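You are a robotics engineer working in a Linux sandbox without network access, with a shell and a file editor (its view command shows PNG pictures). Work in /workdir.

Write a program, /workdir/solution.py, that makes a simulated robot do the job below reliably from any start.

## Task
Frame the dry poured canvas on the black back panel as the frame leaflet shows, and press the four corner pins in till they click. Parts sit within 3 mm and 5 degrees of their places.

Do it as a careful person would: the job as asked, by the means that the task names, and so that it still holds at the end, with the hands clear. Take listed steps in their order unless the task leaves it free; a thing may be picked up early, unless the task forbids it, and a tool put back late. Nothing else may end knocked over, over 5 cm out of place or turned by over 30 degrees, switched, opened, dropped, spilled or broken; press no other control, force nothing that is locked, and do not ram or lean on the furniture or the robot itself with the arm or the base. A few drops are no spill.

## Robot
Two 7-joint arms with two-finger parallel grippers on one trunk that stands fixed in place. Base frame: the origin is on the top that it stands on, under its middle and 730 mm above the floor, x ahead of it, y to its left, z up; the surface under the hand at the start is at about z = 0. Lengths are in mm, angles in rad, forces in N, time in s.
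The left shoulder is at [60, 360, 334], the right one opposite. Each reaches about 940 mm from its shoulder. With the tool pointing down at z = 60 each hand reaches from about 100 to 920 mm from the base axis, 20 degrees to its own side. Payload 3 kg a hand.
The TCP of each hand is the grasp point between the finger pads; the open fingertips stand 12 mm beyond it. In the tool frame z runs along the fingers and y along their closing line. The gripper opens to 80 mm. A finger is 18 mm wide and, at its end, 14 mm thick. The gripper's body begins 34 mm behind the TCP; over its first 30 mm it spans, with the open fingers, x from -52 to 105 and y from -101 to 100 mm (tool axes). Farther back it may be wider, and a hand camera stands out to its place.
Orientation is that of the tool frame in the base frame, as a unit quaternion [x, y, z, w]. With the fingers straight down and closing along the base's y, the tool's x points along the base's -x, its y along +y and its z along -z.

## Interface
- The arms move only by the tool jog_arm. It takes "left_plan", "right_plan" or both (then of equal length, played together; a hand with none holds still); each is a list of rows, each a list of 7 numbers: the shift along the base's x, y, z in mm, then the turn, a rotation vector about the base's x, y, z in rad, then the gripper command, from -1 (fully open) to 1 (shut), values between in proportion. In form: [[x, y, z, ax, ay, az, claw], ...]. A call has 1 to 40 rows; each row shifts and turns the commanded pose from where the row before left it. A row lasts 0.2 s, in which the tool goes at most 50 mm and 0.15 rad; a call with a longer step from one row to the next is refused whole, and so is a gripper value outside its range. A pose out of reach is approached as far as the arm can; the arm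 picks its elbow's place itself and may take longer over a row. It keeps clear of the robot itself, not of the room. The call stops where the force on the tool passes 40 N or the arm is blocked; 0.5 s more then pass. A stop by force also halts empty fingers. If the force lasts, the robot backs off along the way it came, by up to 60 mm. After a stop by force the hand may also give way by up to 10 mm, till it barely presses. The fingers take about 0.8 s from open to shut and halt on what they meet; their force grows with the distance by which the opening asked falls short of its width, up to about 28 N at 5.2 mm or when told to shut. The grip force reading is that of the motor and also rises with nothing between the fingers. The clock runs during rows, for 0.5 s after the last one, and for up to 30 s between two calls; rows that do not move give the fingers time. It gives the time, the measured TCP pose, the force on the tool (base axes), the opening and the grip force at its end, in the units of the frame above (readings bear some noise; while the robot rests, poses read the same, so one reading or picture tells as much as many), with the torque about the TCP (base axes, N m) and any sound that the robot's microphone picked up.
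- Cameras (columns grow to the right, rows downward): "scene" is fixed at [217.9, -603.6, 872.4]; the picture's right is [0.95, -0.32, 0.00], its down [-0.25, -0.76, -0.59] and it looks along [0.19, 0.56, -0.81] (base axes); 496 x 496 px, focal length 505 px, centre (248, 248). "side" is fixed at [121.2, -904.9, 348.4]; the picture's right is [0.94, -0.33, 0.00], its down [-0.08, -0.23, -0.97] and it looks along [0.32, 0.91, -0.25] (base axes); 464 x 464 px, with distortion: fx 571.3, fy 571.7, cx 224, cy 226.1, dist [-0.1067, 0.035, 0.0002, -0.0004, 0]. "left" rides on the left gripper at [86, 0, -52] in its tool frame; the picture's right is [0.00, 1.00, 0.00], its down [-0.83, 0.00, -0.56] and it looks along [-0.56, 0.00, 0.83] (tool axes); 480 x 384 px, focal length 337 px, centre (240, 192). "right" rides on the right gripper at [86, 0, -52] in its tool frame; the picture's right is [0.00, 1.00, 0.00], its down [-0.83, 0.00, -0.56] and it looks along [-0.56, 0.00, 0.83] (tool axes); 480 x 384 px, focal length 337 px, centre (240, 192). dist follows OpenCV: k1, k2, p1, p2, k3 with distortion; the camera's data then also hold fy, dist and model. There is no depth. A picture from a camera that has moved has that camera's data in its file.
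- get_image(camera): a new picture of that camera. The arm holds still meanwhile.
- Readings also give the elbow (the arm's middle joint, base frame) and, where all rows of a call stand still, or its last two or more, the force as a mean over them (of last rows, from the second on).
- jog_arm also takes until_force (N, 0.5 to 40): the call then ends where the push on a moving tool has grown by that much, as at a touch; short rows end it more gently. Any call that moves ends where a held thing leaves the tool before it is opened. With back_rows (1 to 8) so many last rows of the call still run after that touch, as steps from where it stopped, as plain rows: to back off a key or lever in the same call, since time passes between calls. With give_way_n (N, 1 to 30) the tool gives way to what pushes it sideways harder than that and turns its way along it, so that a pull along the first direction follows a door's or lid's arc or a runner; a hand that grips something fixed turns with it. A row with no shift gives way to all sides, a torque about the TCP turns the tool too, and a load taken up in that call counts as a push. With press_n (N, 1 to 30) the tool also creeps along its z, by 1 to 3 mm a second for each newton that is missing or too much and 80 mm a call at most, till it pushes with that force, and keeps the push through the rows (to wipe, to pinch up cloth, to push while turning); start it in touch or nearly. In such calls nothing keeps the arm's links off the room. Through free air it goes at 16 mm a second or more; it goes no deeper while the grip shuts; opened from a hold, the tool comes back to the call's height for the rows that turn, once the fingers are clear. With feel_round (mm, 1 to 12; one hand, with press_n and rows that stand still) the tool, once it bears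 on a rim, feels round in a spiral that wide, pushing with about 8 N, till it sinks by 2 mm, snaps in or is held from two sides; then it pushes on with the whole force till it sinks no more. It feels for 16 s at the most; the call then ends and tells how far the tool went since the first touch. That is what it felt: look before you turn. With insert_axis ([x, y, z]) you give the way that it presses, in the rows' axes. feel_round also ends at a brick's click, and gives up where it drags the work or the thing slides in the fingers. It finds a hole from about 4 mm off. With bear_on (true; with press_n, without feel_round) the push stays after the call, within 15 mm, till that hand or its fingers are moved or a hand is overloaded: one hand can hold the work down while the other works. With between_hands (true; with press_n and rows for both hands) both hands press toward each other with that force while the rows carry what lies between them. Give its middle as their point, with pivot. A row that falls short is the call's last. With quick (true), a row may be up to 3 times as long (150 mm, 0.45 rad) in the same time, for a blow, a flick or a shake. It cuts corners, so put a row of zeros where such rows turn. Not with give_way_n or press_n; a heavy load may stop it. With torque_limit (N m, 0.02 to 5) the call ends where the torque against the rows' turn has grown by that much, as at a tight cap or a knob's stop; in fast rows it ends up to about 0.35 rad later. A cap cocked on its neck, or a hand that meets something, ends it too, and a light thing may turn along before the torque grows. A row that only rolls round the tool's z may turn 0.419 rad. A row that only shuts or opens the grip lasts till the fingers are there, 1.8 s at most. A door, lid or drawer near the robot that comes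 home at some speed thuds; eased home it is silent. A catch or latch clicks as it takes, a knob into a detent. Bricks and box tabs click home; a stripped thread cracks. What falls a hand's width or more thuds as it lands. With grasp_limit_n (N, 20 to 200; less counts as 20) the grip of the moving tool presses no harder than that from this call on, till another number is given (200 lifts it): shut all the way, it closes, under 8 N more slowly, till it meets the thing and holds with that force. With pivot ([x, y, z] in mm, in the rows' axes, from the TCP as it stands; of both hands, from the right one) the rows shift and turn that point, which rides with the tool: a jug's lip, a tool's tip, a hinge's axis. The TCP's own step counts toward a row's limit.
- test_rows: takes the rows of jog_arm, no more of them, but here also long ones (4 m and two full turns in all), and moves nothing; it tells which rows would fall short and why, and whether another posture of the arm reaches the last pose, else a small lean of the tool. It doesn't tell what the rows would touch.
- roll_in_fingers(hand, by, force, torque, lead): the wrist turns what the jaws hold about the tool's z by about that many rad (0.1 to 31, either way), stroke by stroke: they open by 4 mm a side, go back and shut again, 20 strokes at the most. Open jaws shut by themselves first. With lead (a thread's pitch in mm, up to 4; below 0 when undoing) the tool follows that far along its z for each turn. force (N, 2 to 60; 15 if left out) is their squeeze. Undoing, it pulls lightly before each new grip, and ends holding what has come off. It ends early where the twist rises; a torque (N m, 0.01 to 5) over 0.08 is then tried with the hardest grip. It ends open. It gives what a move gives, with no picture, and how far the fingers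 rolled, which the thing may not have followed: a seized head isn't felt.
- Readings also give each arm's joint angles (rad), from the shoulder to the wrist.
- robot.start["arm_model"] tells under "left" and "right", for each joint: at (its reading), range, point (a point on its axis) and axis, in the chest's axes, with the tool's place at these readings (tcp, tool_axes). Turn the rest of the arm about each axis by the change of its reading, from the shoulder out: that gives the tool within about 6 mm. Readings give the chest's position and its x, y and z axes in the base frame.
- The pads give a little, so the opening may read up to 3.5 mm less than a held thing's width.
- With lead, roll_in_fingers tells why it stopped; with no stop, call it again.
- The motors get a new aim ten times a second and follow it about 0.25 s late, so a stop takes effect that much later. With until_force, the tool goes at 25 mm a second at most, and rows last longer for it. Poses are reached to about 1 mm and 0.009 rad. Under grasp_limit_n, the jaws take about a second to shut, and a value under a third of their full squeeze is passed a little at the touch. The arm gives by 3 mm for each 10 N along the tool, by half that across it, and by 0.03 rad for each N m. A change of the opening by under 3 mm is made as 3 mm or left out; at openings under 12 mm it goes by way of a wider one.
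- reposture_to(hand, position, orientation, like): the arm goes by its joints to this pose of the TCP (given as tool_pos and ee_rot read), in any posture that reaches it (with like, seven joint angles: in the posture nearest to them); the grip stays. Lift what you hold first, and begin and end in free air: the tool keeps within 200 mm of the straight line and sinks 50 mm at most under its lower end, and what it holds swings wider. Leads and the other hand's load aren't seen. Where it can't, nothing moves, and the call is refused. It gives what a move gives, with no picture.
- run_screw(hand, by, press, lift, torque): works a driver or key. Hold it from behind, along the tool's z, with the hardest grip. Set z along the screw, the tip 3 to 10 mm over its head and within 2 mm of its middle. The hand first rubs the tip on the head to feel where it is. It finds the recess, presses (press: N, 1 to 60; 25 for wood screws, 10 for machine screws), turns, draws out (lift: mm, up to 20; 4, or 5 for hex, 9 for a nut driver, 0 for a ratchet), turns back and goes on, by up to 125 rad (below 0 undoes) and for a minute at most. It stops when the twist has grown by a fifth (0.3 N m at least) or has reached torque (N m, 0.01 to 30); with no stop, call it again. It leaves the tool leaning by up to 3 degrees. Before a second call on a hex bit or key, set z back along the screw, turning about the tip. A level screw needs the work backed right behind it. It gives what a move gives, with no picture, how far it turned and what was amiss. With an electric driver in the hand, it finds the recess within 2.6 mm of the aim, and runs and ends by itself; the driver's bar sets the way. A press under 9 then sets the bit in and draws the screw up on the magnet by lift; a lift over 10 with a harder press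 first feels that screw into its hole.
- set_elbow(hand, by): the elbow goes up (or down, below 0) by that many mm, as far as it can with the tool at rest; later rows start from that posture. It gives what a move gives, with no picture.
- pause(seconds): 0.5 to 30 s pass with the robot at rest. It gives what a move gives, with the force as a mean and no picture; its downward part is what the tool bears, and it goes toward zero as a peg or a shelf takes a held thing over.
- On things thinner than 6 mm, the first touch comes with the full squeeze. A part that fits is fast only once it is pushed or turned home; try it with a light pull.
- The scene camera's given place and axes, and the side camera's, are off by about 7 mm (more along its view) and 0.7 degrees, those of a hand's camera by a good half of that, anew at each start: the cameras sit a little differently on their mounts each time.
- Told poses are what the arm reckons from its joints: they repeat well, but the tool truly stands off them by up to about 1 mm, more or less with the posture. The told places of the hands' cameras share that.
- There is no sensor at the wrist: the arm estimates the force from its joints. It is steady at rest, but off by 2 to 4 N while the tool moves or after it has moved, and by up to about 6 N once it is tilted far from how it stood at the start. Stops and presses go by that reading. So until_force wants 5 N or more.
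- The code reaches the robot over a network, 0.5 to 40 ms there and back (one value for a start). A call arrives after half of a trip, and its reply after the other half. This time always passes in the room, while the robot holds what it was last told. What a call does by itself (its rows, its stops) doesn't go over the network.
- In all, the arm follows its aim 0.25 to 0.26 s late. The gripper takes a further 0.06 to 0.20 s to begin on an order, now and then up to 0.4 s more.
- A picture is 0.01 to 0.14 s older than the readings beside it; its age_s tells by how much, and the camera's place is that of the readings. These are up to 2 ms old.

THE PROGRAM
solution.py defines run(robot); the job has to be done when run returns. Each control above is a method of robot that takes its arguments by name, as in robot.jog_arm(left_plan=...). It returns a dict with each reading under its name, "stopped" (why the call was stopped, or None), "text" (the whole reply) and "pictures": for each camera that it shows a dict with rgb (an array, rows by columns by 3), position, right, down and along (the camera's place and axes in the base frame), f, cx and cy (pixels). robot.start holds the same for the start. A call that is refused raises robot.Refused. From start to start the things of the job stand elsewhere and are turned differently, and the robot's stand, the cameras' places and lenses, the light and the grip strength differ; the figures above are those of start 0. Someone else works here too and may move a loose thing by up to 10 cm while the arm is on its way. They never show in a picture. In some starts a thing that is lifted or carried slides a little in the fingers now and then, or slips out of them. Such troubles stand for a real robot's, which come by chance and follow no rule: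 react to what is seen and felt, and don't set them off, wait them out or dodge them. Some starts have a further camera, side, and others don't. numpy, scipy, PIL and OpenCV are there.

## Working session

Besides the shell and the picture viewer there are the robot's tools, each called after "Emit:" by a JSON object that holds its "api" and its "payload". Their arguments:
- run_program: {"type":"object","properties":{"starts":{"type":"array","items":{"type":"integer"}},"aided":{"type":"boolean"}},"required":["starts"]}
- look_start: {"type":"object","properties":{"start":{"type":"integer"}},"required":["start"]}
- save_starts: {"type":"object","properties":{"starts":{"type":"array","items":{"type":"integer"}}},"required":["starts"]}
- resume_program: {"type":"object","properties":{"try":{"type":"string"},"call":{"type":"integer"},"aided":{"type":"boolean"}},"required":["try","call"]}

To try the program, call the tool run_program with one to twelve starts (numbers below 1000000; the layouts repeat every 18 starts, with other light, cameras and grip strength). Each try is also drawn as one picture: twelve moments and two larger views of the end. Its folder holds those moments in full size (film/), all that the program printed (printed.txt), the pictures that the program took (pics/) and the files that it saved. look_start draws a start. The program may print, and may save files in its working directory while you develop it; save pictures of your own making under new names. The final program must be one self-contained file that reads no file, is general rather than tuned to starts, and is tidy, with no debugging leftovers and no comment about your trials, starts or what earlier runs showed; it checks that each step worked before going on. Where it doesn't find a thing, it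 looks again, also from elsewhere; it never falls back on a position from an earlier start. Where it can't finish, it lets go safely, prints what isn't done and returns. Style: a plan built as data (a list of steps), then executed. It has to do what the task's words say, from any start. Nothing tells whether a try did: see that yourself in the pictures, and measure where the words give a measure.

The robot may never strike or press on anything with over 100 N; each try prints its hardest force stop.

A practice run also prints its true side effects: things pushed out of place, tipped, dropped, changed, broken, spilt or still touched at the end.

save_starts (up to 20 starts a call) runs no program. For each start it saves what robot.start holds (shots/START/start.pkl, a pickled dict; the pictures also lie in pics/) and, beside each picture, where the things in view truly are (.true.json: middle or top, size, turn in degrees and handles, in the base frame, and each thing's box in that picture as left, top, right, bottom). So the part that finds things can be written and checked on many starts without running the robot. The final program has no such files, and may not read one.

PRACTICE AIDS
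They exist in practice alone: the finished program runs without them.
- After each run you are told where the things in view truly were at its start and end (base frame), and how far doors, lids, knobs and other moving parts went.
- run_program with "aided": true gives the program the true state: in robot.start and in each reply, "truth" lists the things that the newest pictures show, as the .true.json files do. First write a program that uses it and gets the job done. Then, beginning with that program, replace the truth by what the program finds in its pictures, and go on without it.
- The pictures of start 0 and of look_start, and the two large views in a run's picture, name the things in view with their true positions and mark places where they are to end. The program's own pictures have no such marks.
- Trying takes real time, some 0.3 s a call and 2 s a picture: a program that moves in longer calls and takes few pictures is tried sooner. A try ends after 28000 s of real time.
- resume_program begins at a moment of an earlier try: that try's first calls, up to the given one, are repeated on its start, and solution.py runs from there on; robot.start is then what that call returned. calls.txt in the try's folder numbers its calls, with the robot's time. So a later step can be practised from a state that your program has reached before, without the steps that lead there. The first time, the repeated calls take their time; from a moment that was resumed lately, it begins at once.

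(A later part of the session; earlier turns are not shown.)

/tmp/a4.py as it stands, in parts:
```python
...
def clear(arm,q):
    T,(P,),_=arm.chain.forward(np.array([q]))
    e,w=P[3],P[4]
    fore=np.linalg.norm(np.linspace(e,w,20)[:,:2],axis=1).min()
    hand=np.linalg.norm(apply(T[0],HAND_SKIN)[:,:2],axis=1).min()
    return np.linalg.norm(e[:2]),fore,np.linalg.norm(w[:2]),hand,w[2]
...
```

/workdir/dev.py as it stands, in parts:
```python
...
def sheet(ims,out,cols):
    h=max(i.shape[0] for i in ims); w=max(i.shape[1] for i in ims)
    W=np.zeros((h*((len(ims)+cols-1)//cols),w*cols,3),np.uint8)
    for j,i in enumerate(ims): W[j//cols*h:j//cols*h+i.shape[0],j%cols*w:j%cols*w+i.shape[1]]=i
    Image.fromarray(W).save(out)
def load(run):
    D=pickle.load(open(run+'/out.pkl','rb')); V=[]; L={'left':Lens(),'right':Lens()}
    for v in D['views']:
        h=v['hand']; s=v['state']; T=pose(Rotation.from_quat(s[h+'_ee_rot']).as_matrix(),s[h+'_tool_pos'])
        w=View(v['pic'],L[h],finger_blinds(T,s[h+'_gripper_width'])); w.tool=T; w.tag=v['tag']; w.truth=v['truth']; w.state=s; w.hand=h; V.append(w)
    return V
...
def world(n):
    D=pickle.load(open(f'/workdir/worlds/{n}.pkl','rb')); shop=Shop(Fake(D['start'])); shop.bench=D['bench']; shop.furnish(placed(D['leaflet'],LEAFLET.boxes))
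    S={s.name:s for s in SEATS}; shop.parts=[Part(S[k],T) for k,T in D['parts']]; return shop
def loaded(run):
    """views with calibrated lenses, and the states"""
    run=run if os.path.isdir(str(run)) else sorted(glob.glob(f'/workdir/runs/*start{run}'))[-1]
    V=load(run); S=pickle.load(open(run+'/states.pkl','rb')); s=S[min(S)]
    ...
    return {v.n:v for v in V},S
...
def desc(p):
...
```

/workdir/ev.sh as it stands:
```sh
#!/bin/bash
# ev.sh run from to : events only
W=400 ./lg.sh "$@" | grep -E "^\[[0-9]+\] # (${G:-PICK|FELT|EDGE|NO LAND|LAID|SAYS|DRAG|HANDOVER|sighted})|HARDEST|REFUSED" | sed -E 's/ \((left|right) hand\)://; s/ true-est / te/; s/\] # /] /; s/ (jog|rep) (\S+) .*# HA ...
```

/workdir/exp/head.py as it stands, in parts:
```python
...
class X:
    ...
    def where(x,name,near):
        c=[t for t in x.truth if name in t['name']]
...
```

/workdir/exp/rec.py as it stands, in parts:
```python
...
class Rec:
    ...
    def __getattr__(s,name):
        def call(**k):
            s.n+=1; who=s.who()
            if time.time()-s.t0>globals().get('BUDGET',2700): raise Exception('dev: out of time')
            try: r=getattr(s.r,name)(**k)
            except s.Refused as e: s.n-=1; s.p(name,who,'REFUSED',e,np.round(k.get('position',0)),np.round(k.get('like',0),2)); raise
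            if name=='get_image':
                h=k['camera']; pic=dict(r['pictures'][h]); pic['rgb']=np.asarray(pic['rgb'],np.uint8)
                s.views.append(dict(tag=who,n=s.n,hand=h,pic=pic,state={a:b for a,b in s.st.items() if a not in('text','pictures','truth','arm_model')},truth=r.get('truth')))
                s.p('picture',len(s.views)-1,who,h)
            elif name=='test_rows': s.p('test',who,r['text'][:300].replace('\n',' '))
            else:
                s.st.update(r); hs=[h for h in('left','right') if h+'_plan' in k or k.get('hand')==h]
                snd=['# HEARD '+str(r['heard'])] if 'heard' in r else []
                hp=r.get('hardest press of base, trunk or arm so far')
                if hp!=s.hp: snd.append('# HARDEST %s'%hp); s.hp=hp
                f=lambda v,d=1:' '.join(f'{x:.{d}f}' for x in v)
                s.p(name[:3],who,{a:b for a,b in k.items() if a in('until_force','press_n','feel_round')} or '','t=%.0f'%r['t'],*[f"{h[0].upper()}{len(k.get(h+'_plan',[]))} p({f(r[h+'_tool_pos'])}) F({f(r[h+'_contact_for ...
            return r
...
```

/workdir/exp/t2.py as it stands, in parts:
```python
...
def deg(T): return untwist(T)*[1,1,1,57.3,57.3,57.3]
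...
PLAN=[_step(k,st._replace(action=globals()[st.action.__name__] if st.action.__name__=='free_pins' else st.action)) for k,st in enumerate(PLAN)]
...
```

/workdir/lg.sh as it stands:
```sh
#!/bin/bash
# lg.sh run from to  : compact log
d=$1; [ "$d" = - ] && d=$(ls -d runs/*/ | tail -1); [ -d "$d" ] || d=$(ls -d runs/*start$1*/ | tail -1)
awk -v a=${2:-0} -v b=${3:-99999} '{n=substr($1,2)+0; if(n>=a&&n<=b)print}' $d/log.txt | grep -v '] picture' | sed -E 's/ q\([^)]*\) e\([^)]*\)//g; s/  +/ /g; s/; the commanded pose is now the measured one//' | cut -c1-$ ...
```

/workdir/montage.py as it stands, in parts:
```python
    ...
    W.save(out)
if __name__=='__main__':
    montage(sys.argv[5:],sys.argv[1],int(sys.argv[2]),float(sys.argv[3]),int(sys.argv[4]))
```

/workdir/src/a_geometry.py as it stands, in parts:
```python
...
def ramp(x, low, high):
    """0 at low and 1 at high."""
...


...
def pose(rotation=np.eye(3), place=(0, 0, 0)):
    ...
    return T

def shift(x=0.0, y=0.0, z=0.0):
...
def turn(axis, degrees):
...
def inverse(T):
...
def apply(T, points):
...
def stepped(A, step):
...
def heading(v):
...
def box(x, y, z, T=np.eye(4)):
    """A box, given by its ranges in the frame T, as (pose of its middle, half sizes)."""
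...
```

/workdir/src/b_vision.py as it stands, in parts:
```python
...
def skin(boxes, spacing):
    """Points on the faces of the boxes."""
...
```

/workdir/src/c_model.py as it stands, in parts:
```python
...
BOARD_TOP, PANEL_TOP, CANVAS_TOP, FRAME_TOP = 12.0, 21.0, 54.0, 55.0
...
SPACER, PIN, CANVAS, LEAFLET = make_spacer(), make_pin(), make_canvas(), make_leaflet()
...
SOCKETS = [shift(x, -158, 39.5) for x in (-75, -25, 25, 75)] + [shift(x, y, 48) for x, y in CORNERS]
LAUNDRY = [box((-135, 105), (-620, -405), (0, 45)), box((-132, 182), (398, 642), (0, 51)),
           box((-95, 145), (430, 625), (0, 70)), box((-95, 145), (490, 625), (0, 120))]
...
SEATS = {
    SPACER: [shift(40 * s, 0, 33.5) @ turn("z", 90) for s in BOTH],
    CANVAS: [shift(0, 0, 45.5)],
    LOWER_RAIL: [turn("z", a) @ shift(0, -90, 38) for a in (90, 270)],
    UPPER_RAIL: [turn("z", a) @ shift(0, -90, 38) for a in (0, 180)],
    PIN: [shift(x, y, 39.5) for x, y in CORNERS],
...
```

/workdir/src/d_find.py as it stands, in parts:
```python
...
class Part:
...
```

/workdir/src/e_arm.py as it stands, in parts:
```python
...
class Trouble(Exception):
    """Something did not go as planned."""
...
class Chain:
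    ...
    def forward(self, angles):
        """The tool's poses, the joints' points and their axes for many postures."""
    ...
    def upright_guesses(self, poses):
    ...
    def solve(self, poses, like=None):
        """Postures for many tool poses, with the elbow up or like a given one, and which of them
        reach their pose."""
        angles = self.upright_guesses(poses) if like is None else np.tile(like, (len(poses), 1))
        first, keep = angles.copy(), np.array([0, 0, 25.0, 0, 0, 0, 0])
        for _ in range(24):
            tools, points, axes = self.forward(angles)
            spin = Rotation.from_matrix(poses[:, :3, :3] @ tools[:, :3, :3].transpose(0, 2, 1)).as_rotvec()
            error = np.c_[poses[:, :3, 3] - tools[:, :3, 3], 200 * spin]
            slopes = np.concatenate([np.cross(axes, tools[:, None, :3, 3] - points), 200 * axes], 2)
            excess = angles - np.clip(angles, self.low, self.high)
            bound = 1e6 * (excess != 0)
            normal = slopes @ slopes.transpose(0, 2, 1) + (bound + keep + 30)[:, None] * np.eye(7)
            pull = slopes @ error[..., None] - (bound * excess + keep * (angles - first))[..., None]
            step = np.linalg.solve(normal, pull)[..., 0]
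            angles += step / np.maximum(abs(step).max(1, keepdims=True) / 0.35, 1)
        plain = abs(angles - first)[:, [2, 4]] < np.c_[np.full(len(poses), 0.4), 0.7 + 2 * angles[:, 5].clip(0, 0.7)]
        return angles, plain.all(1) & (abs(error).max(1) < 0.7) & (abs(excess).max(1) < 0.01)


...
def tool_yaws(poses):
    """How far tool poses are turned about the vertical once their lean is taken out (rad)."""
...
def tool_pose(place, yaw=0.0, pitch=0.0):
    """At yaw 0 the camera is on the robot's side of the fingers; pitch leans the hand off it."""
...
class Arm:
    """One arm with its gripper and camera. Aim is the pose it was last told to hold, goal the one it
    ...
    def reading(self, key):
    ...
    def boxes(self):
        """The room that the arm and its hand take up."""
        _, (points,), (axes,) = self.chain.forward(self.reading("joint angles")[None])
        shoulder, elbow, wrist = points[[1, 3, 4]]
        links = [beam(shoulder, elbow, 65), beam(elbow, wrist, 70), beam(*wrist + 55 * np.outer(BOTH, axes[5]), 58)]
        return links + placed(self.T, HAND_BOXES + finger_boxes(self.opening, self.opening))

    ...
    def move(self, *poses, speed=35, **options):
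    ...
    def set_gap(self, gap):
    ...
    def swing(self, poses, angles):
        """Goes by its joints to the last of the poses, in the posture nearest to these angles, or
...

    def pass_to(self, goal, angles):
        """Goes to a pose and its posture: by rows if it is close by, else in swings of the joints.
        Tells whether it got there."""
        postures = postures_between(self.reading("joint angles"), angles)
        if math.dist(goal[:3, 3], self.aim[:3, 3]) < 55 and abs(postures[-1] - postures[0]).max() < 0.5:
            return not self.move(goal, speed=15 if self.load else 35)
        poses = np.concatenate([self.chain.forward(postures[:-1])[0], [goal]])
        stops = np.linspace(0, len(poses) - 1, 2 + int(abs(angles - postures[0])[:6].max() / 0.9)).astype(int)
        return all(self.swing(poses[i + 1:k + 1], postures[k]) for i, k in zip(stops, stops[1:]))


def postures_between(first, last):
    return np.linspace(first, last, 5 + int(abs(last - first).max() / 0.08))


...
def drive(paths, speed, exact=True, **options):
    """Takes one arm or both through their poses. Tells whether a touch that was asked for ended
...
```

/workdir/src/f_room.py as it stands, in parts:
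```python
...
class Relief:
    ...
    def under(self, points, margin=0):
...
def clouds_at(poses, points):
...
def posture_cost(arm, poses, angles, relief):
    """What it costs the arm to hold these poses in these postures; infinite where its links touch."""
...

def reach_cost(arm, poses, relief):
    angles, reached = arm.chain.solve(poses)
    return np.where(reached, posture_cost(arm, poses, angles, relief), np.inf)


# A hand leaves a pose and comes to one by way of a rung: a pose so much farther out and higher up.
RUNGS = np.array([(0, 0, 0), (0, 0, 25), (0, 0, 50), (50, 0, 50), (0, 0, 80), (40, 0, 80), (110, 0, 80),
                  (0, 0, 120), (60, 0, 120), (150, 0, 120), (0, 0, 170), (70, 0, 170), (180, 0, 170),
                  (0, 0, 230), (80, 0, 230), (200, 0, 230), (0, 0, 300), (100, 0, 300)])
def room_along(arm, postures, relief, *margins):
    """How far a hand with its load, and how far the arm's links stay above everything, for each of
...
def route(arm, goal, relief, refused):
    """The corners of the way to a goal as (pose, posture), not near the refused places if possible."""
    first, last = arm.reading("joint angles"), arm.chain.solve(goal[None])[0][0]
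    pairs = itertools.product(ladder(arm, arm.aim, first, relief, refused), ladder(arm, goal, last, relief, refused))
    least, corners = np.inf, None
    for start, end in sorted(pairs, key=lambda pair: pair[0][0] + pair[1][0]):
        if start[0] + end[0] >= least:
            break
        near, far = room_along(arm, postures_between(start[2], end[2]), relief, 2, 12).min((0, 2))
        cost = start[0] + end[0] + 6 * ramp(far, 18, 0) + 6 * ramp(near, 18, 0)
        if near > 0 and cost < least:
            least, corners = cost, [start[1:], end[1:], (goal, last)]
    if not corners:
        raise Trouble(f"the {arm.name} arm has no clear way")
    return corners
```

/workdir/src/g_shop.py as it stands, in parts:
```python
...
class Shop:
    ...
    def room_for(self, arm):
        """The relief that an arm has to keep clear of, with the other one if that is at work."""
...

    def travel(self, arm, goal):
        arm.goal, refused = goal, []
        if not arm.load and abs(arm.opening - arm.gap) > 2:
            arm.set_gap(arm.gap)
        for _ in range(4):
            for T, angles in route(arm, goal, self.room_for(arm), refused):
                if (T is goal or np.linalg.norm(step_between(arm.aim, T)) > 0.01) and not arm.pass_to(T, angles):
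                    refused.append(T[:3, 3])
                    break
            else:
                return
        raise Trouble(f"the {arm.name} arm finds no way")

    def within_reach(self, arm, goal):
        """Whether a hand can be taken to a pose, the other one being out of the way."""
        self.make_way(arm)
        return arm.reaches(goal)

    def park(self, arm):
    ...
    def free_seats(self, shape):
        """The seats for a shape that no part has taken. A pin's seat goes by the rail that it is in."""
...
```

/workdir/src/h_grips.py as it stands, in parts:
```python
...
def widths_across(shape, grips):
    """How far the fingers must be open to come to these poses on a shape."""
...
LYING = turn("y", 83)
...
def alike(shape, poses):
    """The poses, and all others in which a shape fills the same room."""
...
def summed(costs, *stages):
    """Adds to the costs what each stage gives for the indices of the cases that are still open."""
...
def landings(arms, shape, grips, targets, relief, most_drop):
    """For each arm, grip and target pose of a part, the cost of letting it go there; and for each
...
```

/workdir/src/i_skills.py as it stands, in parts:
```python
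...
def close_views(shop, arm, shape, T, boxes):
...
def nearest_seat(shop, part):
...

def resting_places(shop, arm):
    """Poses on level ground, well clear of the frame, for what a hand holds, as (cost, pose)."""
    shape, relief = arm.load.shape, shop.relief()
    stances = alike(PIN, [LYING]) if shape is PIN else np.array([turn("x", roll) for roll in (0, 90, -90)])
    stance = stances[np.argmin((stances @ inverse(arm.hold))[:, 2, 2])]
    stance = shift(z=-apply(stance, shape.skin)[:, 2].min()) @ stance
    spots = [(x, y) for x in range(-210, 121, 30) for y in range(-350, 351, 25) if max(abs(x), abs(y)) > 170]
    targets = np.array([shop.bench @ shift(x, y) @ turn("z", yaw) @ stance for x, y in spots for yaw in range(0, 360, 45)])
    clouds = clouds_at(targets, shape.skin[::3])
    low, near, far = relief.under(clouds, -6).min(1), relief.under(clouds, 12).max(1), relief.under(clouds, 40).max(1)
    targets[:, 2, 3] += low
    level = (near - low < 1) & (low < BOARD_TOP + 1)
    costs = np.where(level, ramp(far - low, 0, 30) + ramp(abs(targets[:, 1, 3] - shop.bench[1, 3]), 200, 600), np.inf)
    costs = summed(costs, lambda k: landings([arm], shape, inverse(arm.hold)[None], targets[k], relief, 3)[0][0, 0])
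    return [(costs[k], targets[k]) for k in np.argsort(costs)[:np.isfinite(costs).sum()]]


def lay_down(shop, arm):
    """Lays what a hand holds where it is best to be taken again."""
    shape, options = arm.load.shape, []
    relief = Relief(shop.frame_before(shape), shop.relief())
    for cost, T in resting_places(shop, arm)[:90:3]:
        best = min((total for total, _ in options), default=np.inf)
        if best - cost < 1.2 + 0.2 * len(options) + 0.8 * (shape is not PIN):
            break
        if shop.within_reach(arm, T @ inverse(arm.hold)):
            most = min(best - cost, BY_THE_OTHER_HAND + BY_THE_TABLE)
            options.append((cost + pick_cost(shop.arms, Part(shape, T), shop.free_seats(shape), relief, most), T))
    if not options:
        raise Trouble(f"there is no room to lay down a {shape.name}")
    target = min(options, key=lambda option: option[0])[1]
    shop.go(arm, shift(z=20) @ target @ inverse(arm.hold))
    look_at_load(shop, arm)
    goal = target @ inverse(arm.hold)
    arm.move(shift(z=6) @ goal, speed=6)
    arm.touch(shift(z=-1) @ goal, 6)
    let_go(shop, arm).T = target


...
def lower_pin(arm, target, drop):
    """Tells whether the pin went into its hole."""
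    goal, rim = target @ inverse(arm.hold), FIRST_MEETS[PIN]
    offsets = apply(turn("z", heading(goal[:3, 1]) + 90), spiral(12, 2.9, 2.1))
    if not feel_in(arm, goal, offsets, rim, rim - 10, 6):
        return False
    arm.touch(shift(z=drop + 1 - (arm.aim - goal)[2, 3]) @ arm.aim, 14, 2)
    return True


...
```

```bash
cd /workdir && python3 - <<'E'
p='src/e_arm.py'; s=open(p).read()
a=s.index('    def pass_to('); b=s.index('def postures_between')
s=s[:a]+'''    def pass_to(self, goal, angles):
        """Goes to a pose and its posture: by rows if it is close by, else in swings of the joints.
        Tells whether it got there."""
        postures = postures_between(self.reading("joint angles"), angles)
        change = abs(angles - postures[0])
        if math.dist(goal[:3, 3], self.aim[:3, 3]) > 55 or change.max() > 0.5:
            poses = np.concatenate([self.chain.forward(postures[:-1])[0], [goal]])
            stops = np.linspace(0, len(poses) - 1, 2 + int(change[:6].max() / 0.9)).astype(int)
            if not all(self.swing(poses[i + 1:k + 1], postures[k]) for i, k in zip(stops, stops[1:])):
                return False
        return not self.move(goal, speed=15 if self.load else 35)


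'''+s[b:]
open(p,'w').write(s)
p='src/g_shop.py'; s=open(p).read()
a=s.index('    def travel('); b=s.index('    def within_reach')
s=s[:a]+'''    def travel(self, arm, goal):
        arm.goal, refused = goal, []
        if not arm.load and arm.gap < arm.opening - 2:
            arm.set_gap(arm.gap)
        for _ in range(4):
            corners = route(arm, goal, self.room_for(arm), refused)
            unreached = next((T for T, angles in corners if not arm.pass_to(T, angles)), None)
            if unreached is None:
                return
            refused.append(unreached[:3, 3])
        raise Trouble(f"the {arm.name} arm finds no way")

'''+s[b:]
open(p,'w').write(s)
p='src/f_room.py'; s=open(p).read()
s=s.replace('''            least, corners = cost, [start[1:], end[1:], (goal, last)]
    if not corners:
        raise Trouble(f"the {arm.name} arm has no clear way")
    return corners
''','''            least, corners = cost, [rung[1:] for rung, T in ((start, arm.aim), (end, goal)) if (rung[1] != T).any()]
    if corners is None:
        raise Trouble(f"the {arm.name} arm has no clear way")
    return corners + [(goal, last)]
''')
open(p,'w').write(s)
E
cat > dry.py <<'E'
# kinematic dry run with perfect perception:  python3 dry.py L...
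import time,sys
exec(open('/workdir/dev.py').read())
class DryRobot:
    class Refused(Exception): pass
    def __init__(s,shop): s.shop=shop; s.n=0
    def put(s,arm,q,T=None):
        T=arm.chain.forward(q[None])[0][0] if T is None else T; n=arm.name
        return {n+'_joint angles':q,n+'_tool_pos':T[:3,3],n+'_ee_rot':Rotation.from_matrix(T[:3,:3]).as_quat(),'stopped':None}
    def jog_arm(s,**k):
        s.n+=1; r={}
        for arm in s.shop.arms:
            rows=k.get(arm.name+'_plan')
            if rows:
                T=arm.aim
                for row in rows: T=stepped(T,np.array(row[:6]))
                q,ok=arm.chain.solve(T[None],arm.reading('joint angles'))
                if not ok[0]: LOG.append('rows beyond limits %s %s q%s'%(arm.name,T[:3,3].round(),q[0].round(1)))
                r.update(s.put(arm,q[0],T)); r[arm.name+'_gripper_width']=max(arm.gap,WIDTH[0] if arm.gap==0 else 0)
        return r
    def reposture_to(s,hand,position,like,orientation):
        s.n+=1; arm=s.shop.left if hand=='left' else s.shop.right
        return s.put(arm,np.array(like),pose(Rotation.from_quat(orientation).as_matrix(),position))
    def test_rows(s,**k): s.n+=1; return {'text':'ok'}
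WIDTH=[0]; LOG=[]
Arm.look=lambda s:None
def inspect(shop,arm,part): close_views(shop,arm,part.shape,part.T,shop.scenery+shop.boxes(part))
def last_look(*a): pass
def look_at_load(shop,arm): arm.load.T=arm.T@arm.hold
def edge_in(arm,t): return t
def feel_in(arm,goal,offsets,rim,depth,force): arm.move(shift(z=depth)@goal); return True
_take=take
def take(shop,pick):
    WIDTH[0]=widths_across(pick.part.shape,pick.square[None])[0]; LOG.append('PICK %s %s %s'%(pick.part.shape.name,apply(inverse(shop.bench),pick.part.place).round(),desc(pick))); _take(shop,pick)
_press=press_pin
def press_pin(shop,pin):
    try: _press(shop,pin)
    except Trouble as t:
        if 'its hole' not in str(t): raise
        shop.parts.append(pin)
    pin.seated=True; pin.T=nearest_seat(shop,pin)
def lay_canvas(shop,canvas):
    T=shift(*canvas.place)@turn('z',(heading(canvas.T[:3,0])+45)%90-45)
    for arm in shop.arms: arm.gap=80
    shop.park(shop.right)
    for arm in shop.arms[::-1]: shop.travel(arm,shift(z=45)@T@tool_pose((0,90*arm.side,5.5),-90*arm.side))
    canvas.T=shop.free_seats(CANVAS)[0]
    drive({arm:[shift(z=60)@canvas.T@tool_pose((0,98*arm.side,5.5),-90*arm.side)] for arm in shop.arms},30)
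    for arm in shop.arms: shop.park(arm)
_route=route; STAT=[]
def route(arm,goal,relief,refused):
    t=time.time(); c=_route(arm,goal,relief,refused); qs=[arm.reading('joint angles')]+[q for _,q in c]
    rooms=[room_along(arm,postures_between(a,b),relief,2).min() for a,b in zip(qs,qs[1:])]
    via=max([q[3]*(q[1]<-0.4) for q in qs[1:-1]],default=0); STAT.append((len(c),time.time()-t))
    if min(rooms)<5 or via>2.75: LOG.append('  route %s %s -> %s rooms %s via q3 %.2f'%(arm.name,arm.aim[:3,3].round(),[T[:3,3].round().tolist() for T,_ in c],np.round(rooms),via))
    return c
_p=print
def print(*a):
    LOG.append('SAYS '+a[0])
    if sum(l.startswith('SAYS') for l in LOG)>3: raise KeyboardInterrupt
def dry(L,verbose=False):
    shop=world(L); shop.robot=R=DryRobot(shop); LOG.clear(); STAT.clear(); t=time.time()
    for a in shop.arms: a.robot=R
    try:
        for st in PLAN[1:]: st.action(shop,*st.arguments)
        end='done'
    except (KeyboardInterrupt,Stuck,Trouble) as e: end='FAILED '+str(e)
    _p('L%d'%L,end,'picks',sum(l.startswith('PICK') for l in LOG),'calls',R.n,'routes',len(STAT),'corners %.2f'%np.mean([s[0] for s in STAT]),'route cpu %.0f of %.0f'%(sum(s[1] for s in STAT),time.time()-t),flush=True)
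    for l in dict.fromkeys(LOG):
        if verbose or not l.startswith('PICK'): _p('   ',l[:200])
    return shop
if __name__=='__main__':
    for L in sys.argv[1:]: dry(int(L),bool(os.environ.get('V')))
E
export OMP_NUM_THREADS=1 OPENBLAS_NUM_THREADS=1; (python3 dry.py 2 13 > /tmp/a.txt 2>&1 &  python3 dry.py 17 7 > /tmp/b.txt 2>&1; wait); cat /tmp/a.txt /tmp/b.txt
```

```text
L2 done picks 15 calls 568 routes 95 corners 1.47 route cpu 55 of 226
      route left [ 274. -272.   77.] -> [[274.0, -272.0, 127.0], [343.0, 117.0, 104.0], [343.0, 117.0, 79.0]] rooms [-9. 27. 20.] via q3 0.00
    SAYS Trying again: the right arm has no clear way.
    rows beyond limits left [263. 136.  78.] q[ 0.9 -0.  -0.1  2.9 -0.3  0.4 -3.6]
    rows beyond limits right [ 363. -273.  101.] q[-0.7 -0.2  1.2  2.9  0.7  0.3 -1.7]
    rows beyond limits left [303. 195. 111.] q[ 1.7 -0.7 -1.5  2.9 -1.2  0.7 -0.2]
L13 done picks 15 calls 560 routes 97 corners 1.45 route cpu 57 of 227
      route left [377. 370.  87.] -> [[377.0, 370.0, 112.0], [442.0, 198.0, 71.0]] rooms [ 4. 20.] via q3 0.00
    rows beyond limits left [242. 127.  80.] q[ 1.3  0.  -0.2  2.9 -1.8  0.7 -0.2]
    SAYS Trying again: the left arm has no clear way.
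L17 done picks 13 calls 519 routes 89 corners 1.48 route cpu 43 of 168
L7 FAILED  picks 13 calls 497 routes 84 corners 1.44 route cpu 49 of 230
    rows beyond limits right [ 188. -169.   64.] q[ 1.1  0.  -0.   2.9 -0.4  0.6 -3.3]
    rows beyond limits right [ 188. -169.   48.] q[ 0.9  0.1  0.1  2.9 -0.5  0.6 -3.2]
    rows beyond limits right [ 188. -169.   72.] q[ 1.  -0.   0.1  2.9 -0.4  0.7 -3.3]
    rows beyond limits left [302. 146. 111.] q[ 0.7 -0.1 -0.   2.9 -0.   0.3 -0.8]
    SAYS Trying again: there is no room to lay down a pin.
```

```bash
cd /workdir && python3 - <<'E'
p='dry.py'; s=open(p).read()
s=s.replace('''def dry(L,verbose=False):
    shop=world(L); shop.robot=R=DryRobot(shop); LOG.clear(); STAT.clear(); t=time.time()
    for a in shop.arms: a.robot=R
''','''def snap(shop): return dict(parts=[(p.shape.name,p.T.copy(),p.seated) for p in shop.parts],readings={k:v for k,v in shop.readings.items() if k.startswith(('left_','right_'))},arms=[(a.aim,a.gap,a.goal,list(a.shunned),a.hold,shop.parts.index(a.load) if a.load else None) for a in shop.arms])
def restore(L,k):
    global SHOP,CUR
    s=pickle.load(open(f'/tmp/dry{L}.pkl','rb'))[k]; SHOP=shop=world(L); N={x.name:x for x in SEATS}; shop.parts=[]; CUR=None
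    for n,T,seated in s['parts']: shop.parts.append(Part(N[n],T)); shop.parts[-1].seated=seated
    shop.readings.update(s['readings']); shop.robot=R=DryRobot(shop)
    for a,v in zip(shop.arms,s['arms']): a.aim,a.gap,a.goal,a.shunned,a.hold,i=v; a.load=None if i is None else shop.parts[i]; a.robot=R
    return shop
SNAPS=[]
def keep(tag):
    if CUR is not None: SNAPS.append(snap(SHOP)); pickle.dump(SNAPS,open(f'/tmp/dry{CUR}.pkl','wb')); return '#%d '%(len(SNAPS)-1)
    return ''
_adv=advance
def advance(shop,shape): LOG.append('PICKSTATE '+keep('a')); _adv(shop,shape)
def dry(L,verbose=False):
    global SHOP,CUR
    SHOP=shop=world(L); shop.robot=R=DryRobot(shop); LOG.clear(); STAT.clear(); SNAPS.clear(); t=time.time(); CUR=L
    for a in shop.arms: a.robot=R
''')
s=s.replace("LOG.append('SAYS '+a[0])","LOG.append('SAYS '+keep('s')+a[0]+' goals %s'%[x.goal[:3,3].round().tolist() for x in SHOP.arms])")
s=s.replace("sum(l.startswith('PICK') for l in LOG)","sum(l.startswith('PICK ') for l in LOG)")
open(p,'w').write(s)
E
export OMP_NUM_THREADS=1 OPENBLAS_NUM_THREADS=1 V=1; (python3 dry.py 2 > /tmp/a.txt 2>&1 &  python3 dry.py 7 > /tmp/b.txt 2>&1; wait); cat /tmp/a.txt /tmp/b.txt | grep -v PICKSTATE
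```

```text
L2 done picks 15 calls 568 routes 95 corners 1.47 route cpu 52 of 218
    PICK spacer [  -9. -369.   24.] L1.9(o-20/p0 k0 d0.6)
      route left [ 274. -272.   77.] -> [[274.0, -272.0, 127.0], [343.0, 117.0, 104.0], [343.0, 117.0, 79.0]] rooms [-9. 27. 20.] via q3 0.00
    PICK spacer [-162. -196.   21.] R4.9(o-20/p0 k10 d0.6)
    SAYS #3 Trying again: the right arm has no clear way. goals [[128.0, -116.0, 66.0], [480.0, 400.0, 600.0]]
    PICK spacer [-162. -196.   21.] L5.2(o-40/p-10 k0 d0.8)
    rows beyond limits left [263. 136.  78.] q[ 0.9 -0.  -0.1  2.9 -0.3  0.4 -3.6]
    rows beyond limits right [ 363. -273.  101.] q[-0.7 -0.2  1.2  2.9  0.7  0.3 -1.7]
    rows beyond limits left [303. 195. 111.] q[ 1.7 -0.7 -1.5  2.9 -1.2  0.7 -0.2]
    PICK lower rail [  0. 280.  29.] L1.7(o20/p-25 k0 d0.4)
    PICK lower rail [-42. 182.  29.] R4.0(o60/p0 k0 d1.4)
    PICK upper rail [ 63. 342.  29.] L1.4(o38/p-10 k0 d0.3)
    PICK upper rail [ -0. 223.  29.] L1.7(o20/p-25 k0 d0.4)
    PICK pin [143. -53.  14.] L5.7(l0f k0 d4.0)
    PICK pin [120. 250.  18.] L1.5(l52 k0 d0.1)
    PICK pin [140. -24.  19.] L5.1(l-18s k0 d4.0)
    PICK pin [ 60. 250.  18.] R3.0(l39 k0 d0.7)
    PICK pin [151. -99.  14.] R7.6(l-18s k20 d4.0)
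    PICK pin [ 60. 225.  17.] L1.8(l39 k0 d0.3)
    PICK pin [-152. -341.   13.] L11.1(l-33fs k0 d4.0)
    PICK pin [ 30. 250.  17.] L1.9(l39 k0 d0.3)
L7 FAILED  picks 13 calls 497 routes 84 corners 1.44 route cpu 46 of 216
    PICK spacer [ -60. -280.   25.] L1.4(o20/p0 k0 d0.5)
    PICK spacer [-116. -280.   24.] R3.7(o58/p-25 k0 d0.3)
    rows beyond limits right [ 188. -169.   64.] q[ 1.1  0.  -0.   2.9 -0.4  0.6 -3.3]
    rows beyond limits right [ 188. -169.   48.] q[ 0.9  0.1  0.1  2.9 -0.5  0.6 -3.2]
    rows beyond limits right [ 188. -169.   72.] q[ 1.  -0.   0.1  2.9 -0.4  0.7 -3.3]
    rows beyond limits left [302. 146. 111.] q[ 0.7 -0.1 -0.   2.9 -0.   0.3 -0.8]
    PICK pin [-122. -136.   18.] R5.7(l0E k0 d4.0)
    PICK lower rail [ 61. 133.  29.] L1.1(o-27/p-10 k0 d0.3)
    PICK lower rail [  0. 280.  29.] R2.4(o42/p0 k0 d0.9)
    PICK upper rail [ 39. 225.  29.] L1.3(o-38/p10 k0 d0.4)
    PICK upper rail [  0. 339.  29.] L2.5(o56/p-18 k0 d0.6)
    PICK pin [ 151. -106.   13.] L0.7(l39 k0 d0.2)
    PICK pin [ 120. -200.   17.] R5.2(l0E k0 d4.0)
    PICK pin [ 30. 200.  17.] L3.5(l32 k0 d1.2)
    PICK pin [-147.  -39.   13.] L5.5(l12f k10 d4.0)
    PICK pin [ 90. 250.  17.] L1.9(l39 k0 d0.4)
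    PICK pin [-155. -275.   13.] L9.4(l-35 k0 d4.0)
    SAYS #23 Trying again: there is no room to lay down a pin. goals [[480.0, -400.0, 600.0], [133.0, -240.0, 52.0]]
    SAYS #24 Trying again: there is no room to lay down a pin. goals [[480.0, -400.0, 600.0], [133.0, -240.0, 52.0]]
    SAYS #25 Trying again: there is no room to lay down a pin. goals [[480.0, -400.0, 600.0], [133.0, -240.0, 52.0]]
    SAYS #26 Trying again: there is no room to lay down a pin. goals [[480.0, -400.0, 600.0], [133.0, -240.0, 52.0]]
```

```bash
cd /workdir && G='PICK|SAYS|LAID|sighted|inspect|last_look' W=170 ./ev.sh 196 560 2000 | head -70
```

```text
[561] last_look pin 0.66 [-0. -0.2 0.1 0.4 0. 0. ] te[-1.1 -0.7 0. ] tilt 65
[602] inspect pin 0.74 [-1. 1.2 1.1 -4. 3.1 1.9] te[-1.1 -0.5 -0.8] tilt 65 at [ -67.4 -385.6 12.8] misfit 310.8
[603] PICK pin [ -67.4 -385.6 12.8] L3.6(l39 k0 d0.2)
[607] last_look pin 0.64 [0. 0.8 0.4 0.4 0. 0. ] te[-0.3 -0.1 -0.9] tilt 65
[615] SAYS Trying again: the left arm stopped short (stopped in row 4 the held thing left the tool).
[632] sighted pin 0.33 [ -92.7 -395.9 23.8] up -0.81 level 0
[642] sighted pin 0.62 [ 148.3 -185.9 35.6] up -0.09 level 12
[653] inspect pin 0.07 [ 1.2 -1. 3.4 6.8 8.8 1.1] te[ -5.5 11. -17.1] tilt 83 at [ 146.8 -189. 34.1] misfit 136.9
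[653] sighted pin 0.38 [ 144.2 -176.6 27.4] up 0.38 level 12
[653] sighted pin 0.38 [ 144.2 -176.6 27.3] up 0.38 level 45
[653] SAYS Trying again: a pin is not where it was.
[665] sighted pin 0.33 [ 142.4 -175.5 23.9] up 0.27 level 12
[676] sighted pin 0.36 [ -99.9 -392. 21.7] up 0.76 level 0
[676] sighted pin 0.36 [-101.4 -394.4 22.9] up -0.73 level 12
[676] sighted pin 0.35 [-101.6 -394.5 22.2] up -0.72 level 45
[686] sighted pin 0.61 [ -82.6 -418.3 51.5] up 0.07 level 0
[701] inspect pin 0.88 [-0.9 -0.5 0.9 -1.3 2.6 0.2] te[-0.7 -0.4 -0.7] tilt 83 at [ 142.1 -177.6 17.7] misfit 130.0
[702] PICK pin [ 142.1 -177.6 17.7] L3.4(l32 k10 d1.1)
[707] last_look pin 0.72 [0. 0.2 0.8 0.1 0. 0. ] te[-0.9 0.5 -0.8] tilt 83
[747] inspect pin 0.00 [ 0.2 -1.9 0.1 -13.2 -11.5 2.2] te[-19.8 15.9 -45.3] tilt 83 at [ -83.9 -416.9 51.3] misfit 345.6
[747] SAYS Trying again: a pin is not where it was.
[780] sighted pin 0.33 [ -79.6 -386.1 25.9] up -0.00 level 45
[880] sighted pin 0.59 [ -75.4 -385.2 23.3] up -0.14 level 0
[895] inspect pin 0.02 [ 3.3 -0.1 6.8 7.9 -15.3 0.1] te[-22.7 -12.6 -13.1] tilt 83 at [ -80.8 -388.4 19.1] misfit 311.5
[895] SAYS Trying again: a pin is not where it was.
[956] sighted pin 0.48 [ 90.2 425.3 77.4] up -0.03 level 45
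[1025] sighted pin 0.43 [-104.4 -395. 19.5] up -0.56 level 0
[1025] sighted pin 0.55 [-102.4 -393.1 21. ] up 0.56 level 12
[1037] inspect pin 0.16 [-4.2 0.2 -1.7 0.7 -5. -0.5] te[ -4.7 -9. -17.5] tilt 83 at [ -98.9 -391.9 23.5] misfit 310.7
[1037] SAYS Trying again: a pin is not where it was.
[1091] sighted pin 0.49 [ 83.2 425.1 73.8] up 0.12 level 45
[1145] sighted pin 0.74 [-100.5 -383.4 16.3] up 0.00 level 0
[1160] inspect pin 0.01 [-12.7 3.1 9.2 4.7 -51.4 -2.3] te[ 1.7 -9.1 -23. ] tilt 83 at [-105.2 -391.8 29. ] misfit 312.6
[1160] sighted pin 0.32 [ -94.7 -389.8 22.9] up 0.89 level 0
[1160] SAYS Trying again: a pin is not where it was.
[1187] sighted pin 0.35 [ -66.7 -388.6 17.1] up -0.44 level 0
[1197] sighted pin 0.38 [ -90.4 -385.3 23.9] up -0.38 level 12
[1220] sighted pin 0.52 [ 33.6 425.6 70.5] up 0.35 level 45
[1284] sighted pin 0.39 [ -94.6 -392.9 18.2] up 0.01 level 45
[1341] sighted pin 0.83 [ -97. -391.4 26.4] up 0.65 level 0
[1352] inspect pin 0.16 [ 2.2 0.4 0. -2. -5.9 1.9] te[ -5.3 -8.7 -18.8] tilt 83 at [ -98.2 -392.3 24.8] misfit 310.7
[1352] sighted pin 0.30 [-101.3 -395.1 22.4] up -0.73 level 0
[1352] sighted pin 0.40 [ -98.5 -393. 23.5] up 0.73 level 12
[1352] sighted pin 0.39 [ -98.5 -393.1 24.1] up 0.73 level 45
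[1352] SAYS Trying again: a pin is not where it was.
```

```bash
cd /workdir && cat > /tmp/v1.py <<'E'
exec(open('/workdir/dev.py').read())
V,S=loaded(196); ns=[n for n in V if 1330<=n<=1352]; print(ns)
s=S[min(S)]; B=s['bench']
t=[t for t in V[ns[-1]].truth if 'pin' in t['name']]
for x in t: print(apply(inverse(B),x['centre']),x.get('tilt'),x.get('turn'),x)
print([ (t['name'],t.get('centre'),t.get('size')) for t in V[ns[-1]].truth if 'pin' not in t['name']])
sheet([V[n].rgb.astype(np.uint8) for n in ns[-4:]],'v/a.png',2)
E
rm -f v/a.png; python3 /tmp/v1.py | cut -c1-400
```

```text
[1336, 1341, 1346, 1352]
[-89.5  91.   39. ] 0 None {'name': 'corner pin', 'centre': [264.0, 139.0, 39.0], 'size': [15.0, 15.0, 49.0], 'yaw': 45.0, 'tilt': 0, 'foot_top_z': [15.0, 64.0]}
[-103.6 -401.     6. ] 83 None {'name': 'corner pin', 'centre': [252.0, -353.0, 6.0], 'size': [15.0, 15.0, 49.0], 'yaw': -81.0, 'tilt': 83, 'foot_top_z': [-6.0, 18.0]}
[90.5 90.2 40. ] 0 None {'name': 'corner pin', 'centre': [444.0, 139.0, 40.0], 'size': [15.0, 15.0, 49.0], 'yaw': -39.0, 'tilt': 0, 'foot_top_z': [15.0, 64.0]}
[ 89.7 -89.8  39. ] 0 None {'name': 'corner pin', 'centre': [444.0, -41.0, 39.0], 'size': [15.0, 15.0, 49.0], 'yaw': -76.0, 'tilt': 0, 'foot_top_z': [15.0, 64.0]}
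[('canvas spacer', [393.0, 49.0, 34.0], [148.0, 20.0, 25.0]), ('canvas spacer', [315.0, 49.0, 34.0], [148.0, 20.0, 25.0]), ('dry poured canvas', [355.0, 49.0, 46.0], [150.0, 150.0, 17.0]), ('lower frame rail', [444.0, 49.0, 38.0], [200.0, 20.0, 34.0]), ('upper frame rail', [354.0, -42.0, 38.0], [200.0, 20.0, 34.0]), ('lower frame rail', [264.0, 49.0, 38.0], [200.0, 20.0, 34.0]), ('upper frame rail
```

View /workdir/v/a.png

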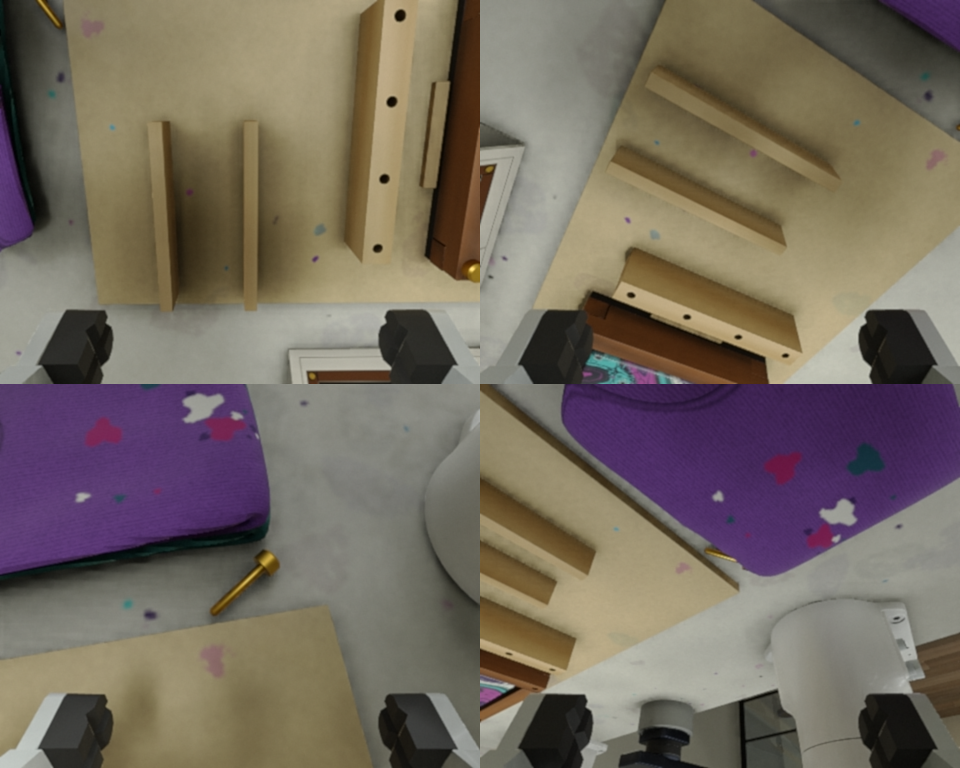

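```bash
cd /workdir && ls shots | head -30 | tr '\n' ' '; python3 - <<'E'
import json,glob,math,numpy as np
for L in range(18):
    seen={}
    for f in glob.glob(f'shots/{L}/**/*.true.json',recursive=True):
        d=json.load(open(f)); d=d if isinstance(d,list) else d.get('things',d)
        for t in d: seen[(t['name'],tuple(t.get('centre',t.get('top',[0]))))]=t
    if L==0: print(sorted({k[0] for k in seen}))
    P=[t for k,t in seen.items() if 'panel' in k[0]]
    if not P: print(L,'no panel'); continue
    c=np.array(P[0]['centre']); 
    print(L,'panel',c[:2],P[0].get('yaw'),[(t['name'][:14],(np.array(t['centre'])-c*[1,1,0]).tolist(),t['size'],t.get('yaw')) for k,t in seen.items() if not any(w in k[0] for w in('pin','rail','spacer','canvas','panel','leaflet','board'))])
E
```

```text
0 1 10 1000 1001 11 12 13 14 15 16 17 18 19 2 20 21 3 36 37 38 4 5 54 6 7 8 9 ['canvas spacer', 'corner pin', 'dry poured canvas', 'folded purple paint shirt', 'folded teal paint shirt', 'frame leaflet', 'framing board', 'lower frame rail', 'upper frame rail']
0 no panel
1 panel [353. -52.] -90.0 [('folded purple ', [-14.0, -505.0, 31.0], [189.0, 229.0, 21.0], -89.0), ('folded teal pa', [-15.0, -513.0, 10.0], [189.0, 229.0, 21.0], -91.0)]
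2 panel [303.  98.] -90.0 [('folded purple ', [-14.0, -505.0, 31.0], [189.0, 229.0, 21.0], -89.0)]
3 panel [353. -52.] -90.0 [('folded purple ', [-14.0, -505.0, 31.0], [189.0, 229.0, 21.0], -89.0), ('folded teal pa', [-15.0, -513.0, 10.0], [189.0, 229.0, 21.0], -91.0)]
4 panel [353. -52.] -90.0 [('folded purple ', [-14.0, -505.0, 31.0], [189.0, 229.0, 21.0], -89.0), ('folded teal pa', [-15.0, -513.0, 10.0], [189.0, 229.0, 21.0], -91.0)]
5 panel [353. -52.] -90.0 [('folded purple ', [-14.0, -505.0, 31.0], [189.0, 229.0, 21.0], -89.0), ('folded teal pa', [-15.0, -513.0, 10.0], [189.0, 229.0, 21.0], -91.0)]
6 no panelTraceback (most recent call last):
  File "<stdin>", line 11, in <module>
KeyError: 'size'
```

```bash
cd /workdir && cat > /tmp/d1.py <<'E'
__name__='x'
exec(open('/workdir/dry.py').read())
shop=restore(2,3); arm=shop.right; goal=arm.goal; relief=shop.room_for(arm); arm.gap=37
last,ok=arm.chain.solve(goal[None]); last=last[0]; _p(last.round(2),ok, 'yaw',np.degrees(tool_yaws(goal[None])), goal[:3,2].round(2))
poses = np.array([shift(*rung) @ goal for rung in RUNGS]); Q,ok=arm.chain.solve(poses,last)
for r,q,o,c in zip(RUNGS,Q,ok,posture_cost(arm,poses,Q,relief)):
    rooms=room_along(arm,postures_between(last,q),relief,2)[:,0]
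    _p(r,o,q.round(1),'%.1f'%c,rooms[:,0],rooms.min(1),'mid',room_along(arm,postures_between(arm.reading('joint angles'),q),relief,2,12).min(2).ravel())
E
python3 /tmp/d1.py; python3 - <<'E'
import json,glob,math,numpy as np
out=set()
for L in range(18):
    seen={}
    for f in glob.glob(f'/workdir/shots/{L}/**/*.true.json',recursive=True):
        d=json.load(open(f)); d=d if isinstance(d,list) else d.get('things',d)
        for t in d:
            if 'centre' in t and 'size' in t: seen[(t['name'],tuple(t['centre']))]=t
    P=[t for k,t in seen.items() if 'board' in k[0]]
    if not P: print(L,'none'); continue
    c=np.array(P[0]['centre']); 
    for k,t in seen.items():
        if not any(w in k[0] for w in('pin','rail','spacer','canvas','panel','leaflet','board')): out.add((t['name'],tuple((np.array(t['centre'])-c*[1,1,0]).tolist()),tuple(t['size'])))
for o in sorted(out): print(o)
E
```

```text
[-0.3  0.7  1.5  3.  -1.6  1.1  1.5] [False] yaw [67.1] [ 0.4 -0.1 -0.9]
[0 0 0] False [-0.3  0.7  1.5  2.9 -1.6  1.1  1.5] 1.5 [-781.5  201.6] [-781.5  201.6] mid [-781.5 -804.3  147.1  139.2]
[ 0  0 25] False [-0.4  1.2  1.5  3.  -1.6  1.6  1.4] 1.7 [-781.5  201.6] [-791.   201.6] mid [-777.5 -800.3  106.    98.7]
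[ 0  0 50] False [-0.4  1.4  1.6  3.  -1.6  1.8  1.4] 1.8 [-781.5  201.6] [-796.1  201.6] mid [-765.6 -790.6   82.7   80.8]
[50  0 50] False [-0.6  0.8  1.7  3.  -1.5  1.2  1.2] 1.0 [-781.5  201.6] [-781.5  201.6] mid [ -15.7 -657.   147.   140.5]
[ 0  0 80] False [-0.4  1.9  1.7  3.  -1.7  2.3  1.4] 1.5 [-781.5  201.6] [-805.1  140.4] mid [-717.3 -740.1   53.1 -669.3]
[40  0 80] False [-0.5  1.6  1.7  3.  -1.6  2.   1.2] 1.0 [-781.5  201.6] [-787.7  201.6] mid [-739.6 -761.8   71.5   68.3]
[110   0  80] False [-0.9  1.2  1.8  2.9 -1.6  1.5  1. ] 1.0 [-781.5  201.6] [-781.5  201.6] mid [-257.1 -341.7  134.   113.3]
[  0   0 120] False [-0.4  1.6  1.9  2.9 -1.4  2.1  1.3] 1.3 [-781.5  201.6] [-800.1  201.6] mid [-644.8 -804.8   82.5   75.1]
[ 60   0 120] False [-0.5  2.   1.8  2.9 -1.6  2.4  1.1] 1.0 [-781.5  201.6] [-792.6  120.6] mid [-639.4 -666.7   55.4   54.7]
[150   0 120] True [-0.9  1.6  1.8  2.9 -1.7  1.9  0.8] 0.9 [-781.5  201.6] [-781.5  201.6] mid [-389.6 -641.3   99.8   95.7]
[  0   0 170] False [-0.4  1.6  2.1  2.9 -1.3  2.1  1.3] 1.0 [-781.5  201.6] [-800.9  201.6] mid [-790.7 -794.6 -609.4 -644.5]
[ 70   0 170] False [-0.7  1.6  2.1  2.9 -1.4  2.   1. ] 1.0 [-781.5  201.6] [-786.1  201.6] mid [-780.  -786.3   93.8   91.6]
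[180   0 170] False [-0.9  1.6  2.   2.8 -1.6  1.9  0.7] 0.3 [-781.5  201.6] [-781.5  201.6] mid [ -48.9 -619.9  109.    97.7]
[  0   0 230] False [-0.3  1.6  2.3  2.8 -1.1  2.2  1.3] 0.2 [-781.5  201.6] [-815.4  201.6] mid [-787.2 -790.7 -669.2 -700.1]
[ 80   0 230] False [-0.6  1.6  2.2  2.8 -1.2  2.1  1. ] 0.2 [-781.5  201.6] [-787.9  201.6] mid [-778.7 -783.5   88.7   70.9]
[200   0 230] False [-0.9  1.5  2.1  2.7 -1.4  1.9  0.6] 0.0 [-781.5  201.6] [-781.5  201.6] mid [-52.4 -54.4 107.8 107.8]
[  0   0 300] False [-0.1  1.6  2.4  2.7 -0.9  2.4  1.4] 0.1 [-781.5  201.6] [-813.4  201.6] mid [-781.4 -786.  -715.7 -720.4]
[100   0 300] False [-0.6  1.6  2.4  2.7 -1.1  2.2  0.9] 0.0 [-781.5  201.6] [-784.7  201.6] mid [-775.5 -781.1 -636.  -659.5]
6 none
7 none
11 none
13 none
('folded purple paint shirt', (-14.0, -505.0, 31.0), (189.0, 229.0, 21.0))
('folded teal paint shirt', (-15.0, -513.0, 10.0), (189.0, 229.0, 21.0))
('laundry tray', (25.0, 520.0, 25.0), (310.0, 240.0, 50.0))
```

```bash
cd /workdir && python3 - <<'E'
p='src/e_arm.py'; s=open(p).read()
s=s.replace('''angles = self.upright_guesses(poses) if like is None else np.tile(like, (len(poses), 1))''','''angles = self.upright_guesses(poses) if like is None else like + np.zeros((len(poses), 7))''')
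open(p,'w').write(s)
p='src/f_room.py'; s=open(p).read()
s=s.replace('''def reach_cost(arm, poses, relief):
    angles, reached = arm.chain.solve(poses)
''','''def reach_cost(arm, poses, relief):
    """The cost of the upright postures for these poses. A folded arm must still be able to lift."""
    angles, reached = arm.chain.solve(poses)
    folded = np.flatnonzero(reached & (angles[:, 3] > 2.75))
    if len(folded):
        reached[folded] = arm.chain.solve(shift(z=50) @ poses[folded], angles[folded])[1]
''')
open(p,'w').write(s)
p='src/c_model.py'; s=open(p).read()
s=s.replace('box((-135, 105), (-620, -405), (0, 45))','box((-129, 101), (-610, -420), (0, 43))')
open(p,'w').write(s)
p='src/i_skills.py'; s=open(p).read()
a=s.index('def resting_places'); b=s.index('def lay_down')
s=s[:a]+'''def resting_places(shop, arm):
    """Yields poses on level ground, well clear of the frame, for what a hand holds, as (cost, pose).
    A pin that cannot be laid flat is let go at a slant."""
    shape, grip, relief = arm.load.shape, inverse(arm.hold), shop.relief()
    spots = [(x, y) for x in range(-210, 121, 30) for y in range(-350, 351, 25) if max(abs(x), abs(y)) > 170]
    for slant in (0, -13, 13, -26, 26) if shape is PIN else (0,):
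        stances = alike(PIN, [turn("y", slant) @ LYING]) if shape is PIN else np.array([turn("x", a) for a in (0, 90, -90)])
        stance = stances[np.argmin((stances @ grip)[:, 2, 2])]
        stance = shift(z=-apply(stance, shape.skin)[:, 2].min()) @ stance
        targets = np.array([shop.bench @ shift(x, y) @ turn("z", yaw) @ stance for x, y in spots for yaw in range(0, 360, 45)])
        clouds = clouds_at(targets, shape.skin[::3])
        low, near, far = relief.under(clouds, -6).min(1), relief.under(clouds, 12).max(1), relief.under(clouds, 40).max(1)
        targets[:, 2, 3] += low
        level = (near - low < 1) & (low < BOARD_TOP + 1)
        costs = np.where(level, ramp(far - low, 0, 30) + ramp(abs(targets[:, 1, 3] - shop.bench[1, 3]), 200, 600), np.inf)
        costs = summed(costs, lambda k: landings([arm], shape, grip[None], targets[k], relief, 3)[0][0, 0])
        yield from ((costs[k] + abs(slant) / 13, targets[k]) for k in np.argsort(costs)[:np.isfinite(costs).sum()][:90:3])


'''+s[b:]
s=s.replace("for cost, T in resting_places(shop, arm)[:90:3]:","for cost, T in resting_places(shop, arm):")
open(p,'w').write(s)
E
cat > /tmp/d1.py <<'E'
__name__='x'
exec(open('/workdir/dry.py').read())
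shop=restore(7,23); arm=shop.left
_p(deg(arm.hold), deg(arm.load.T))
for c,T in itertools.islice(resting_places(shop,arm),5): _p(c,apply(inverse(shop.bench),T[:3,3]),T[2,2])
lay_down(shop,arm); _p(LOG, apply(inverse(shop.bench),[p.place for p in shop.parts if not p.seated]))
E
python3 /tmp/d1.py
```

```text
[ 20.1   0.   -3.6   0.  -55.    0. ] [ 148.1 -227.6   49.7  115.8   41.1  -95.3]
1.0626901452379773 [ 90. 175.  22.] -0.10452846815944174
1.0631129221190445 [ 60. 200.  22.] -0.10452846815944174
1.1132333441263396 [ 60. 200.  22.] -0.10452846123951368
1.1254002983320202 [ 30. 225.  22.] -0.10452846123951368
1.1256126722445479 [ 60. 225.  22.] -0.10452846529255873
[] [[ 90. 250.  22.]]
```

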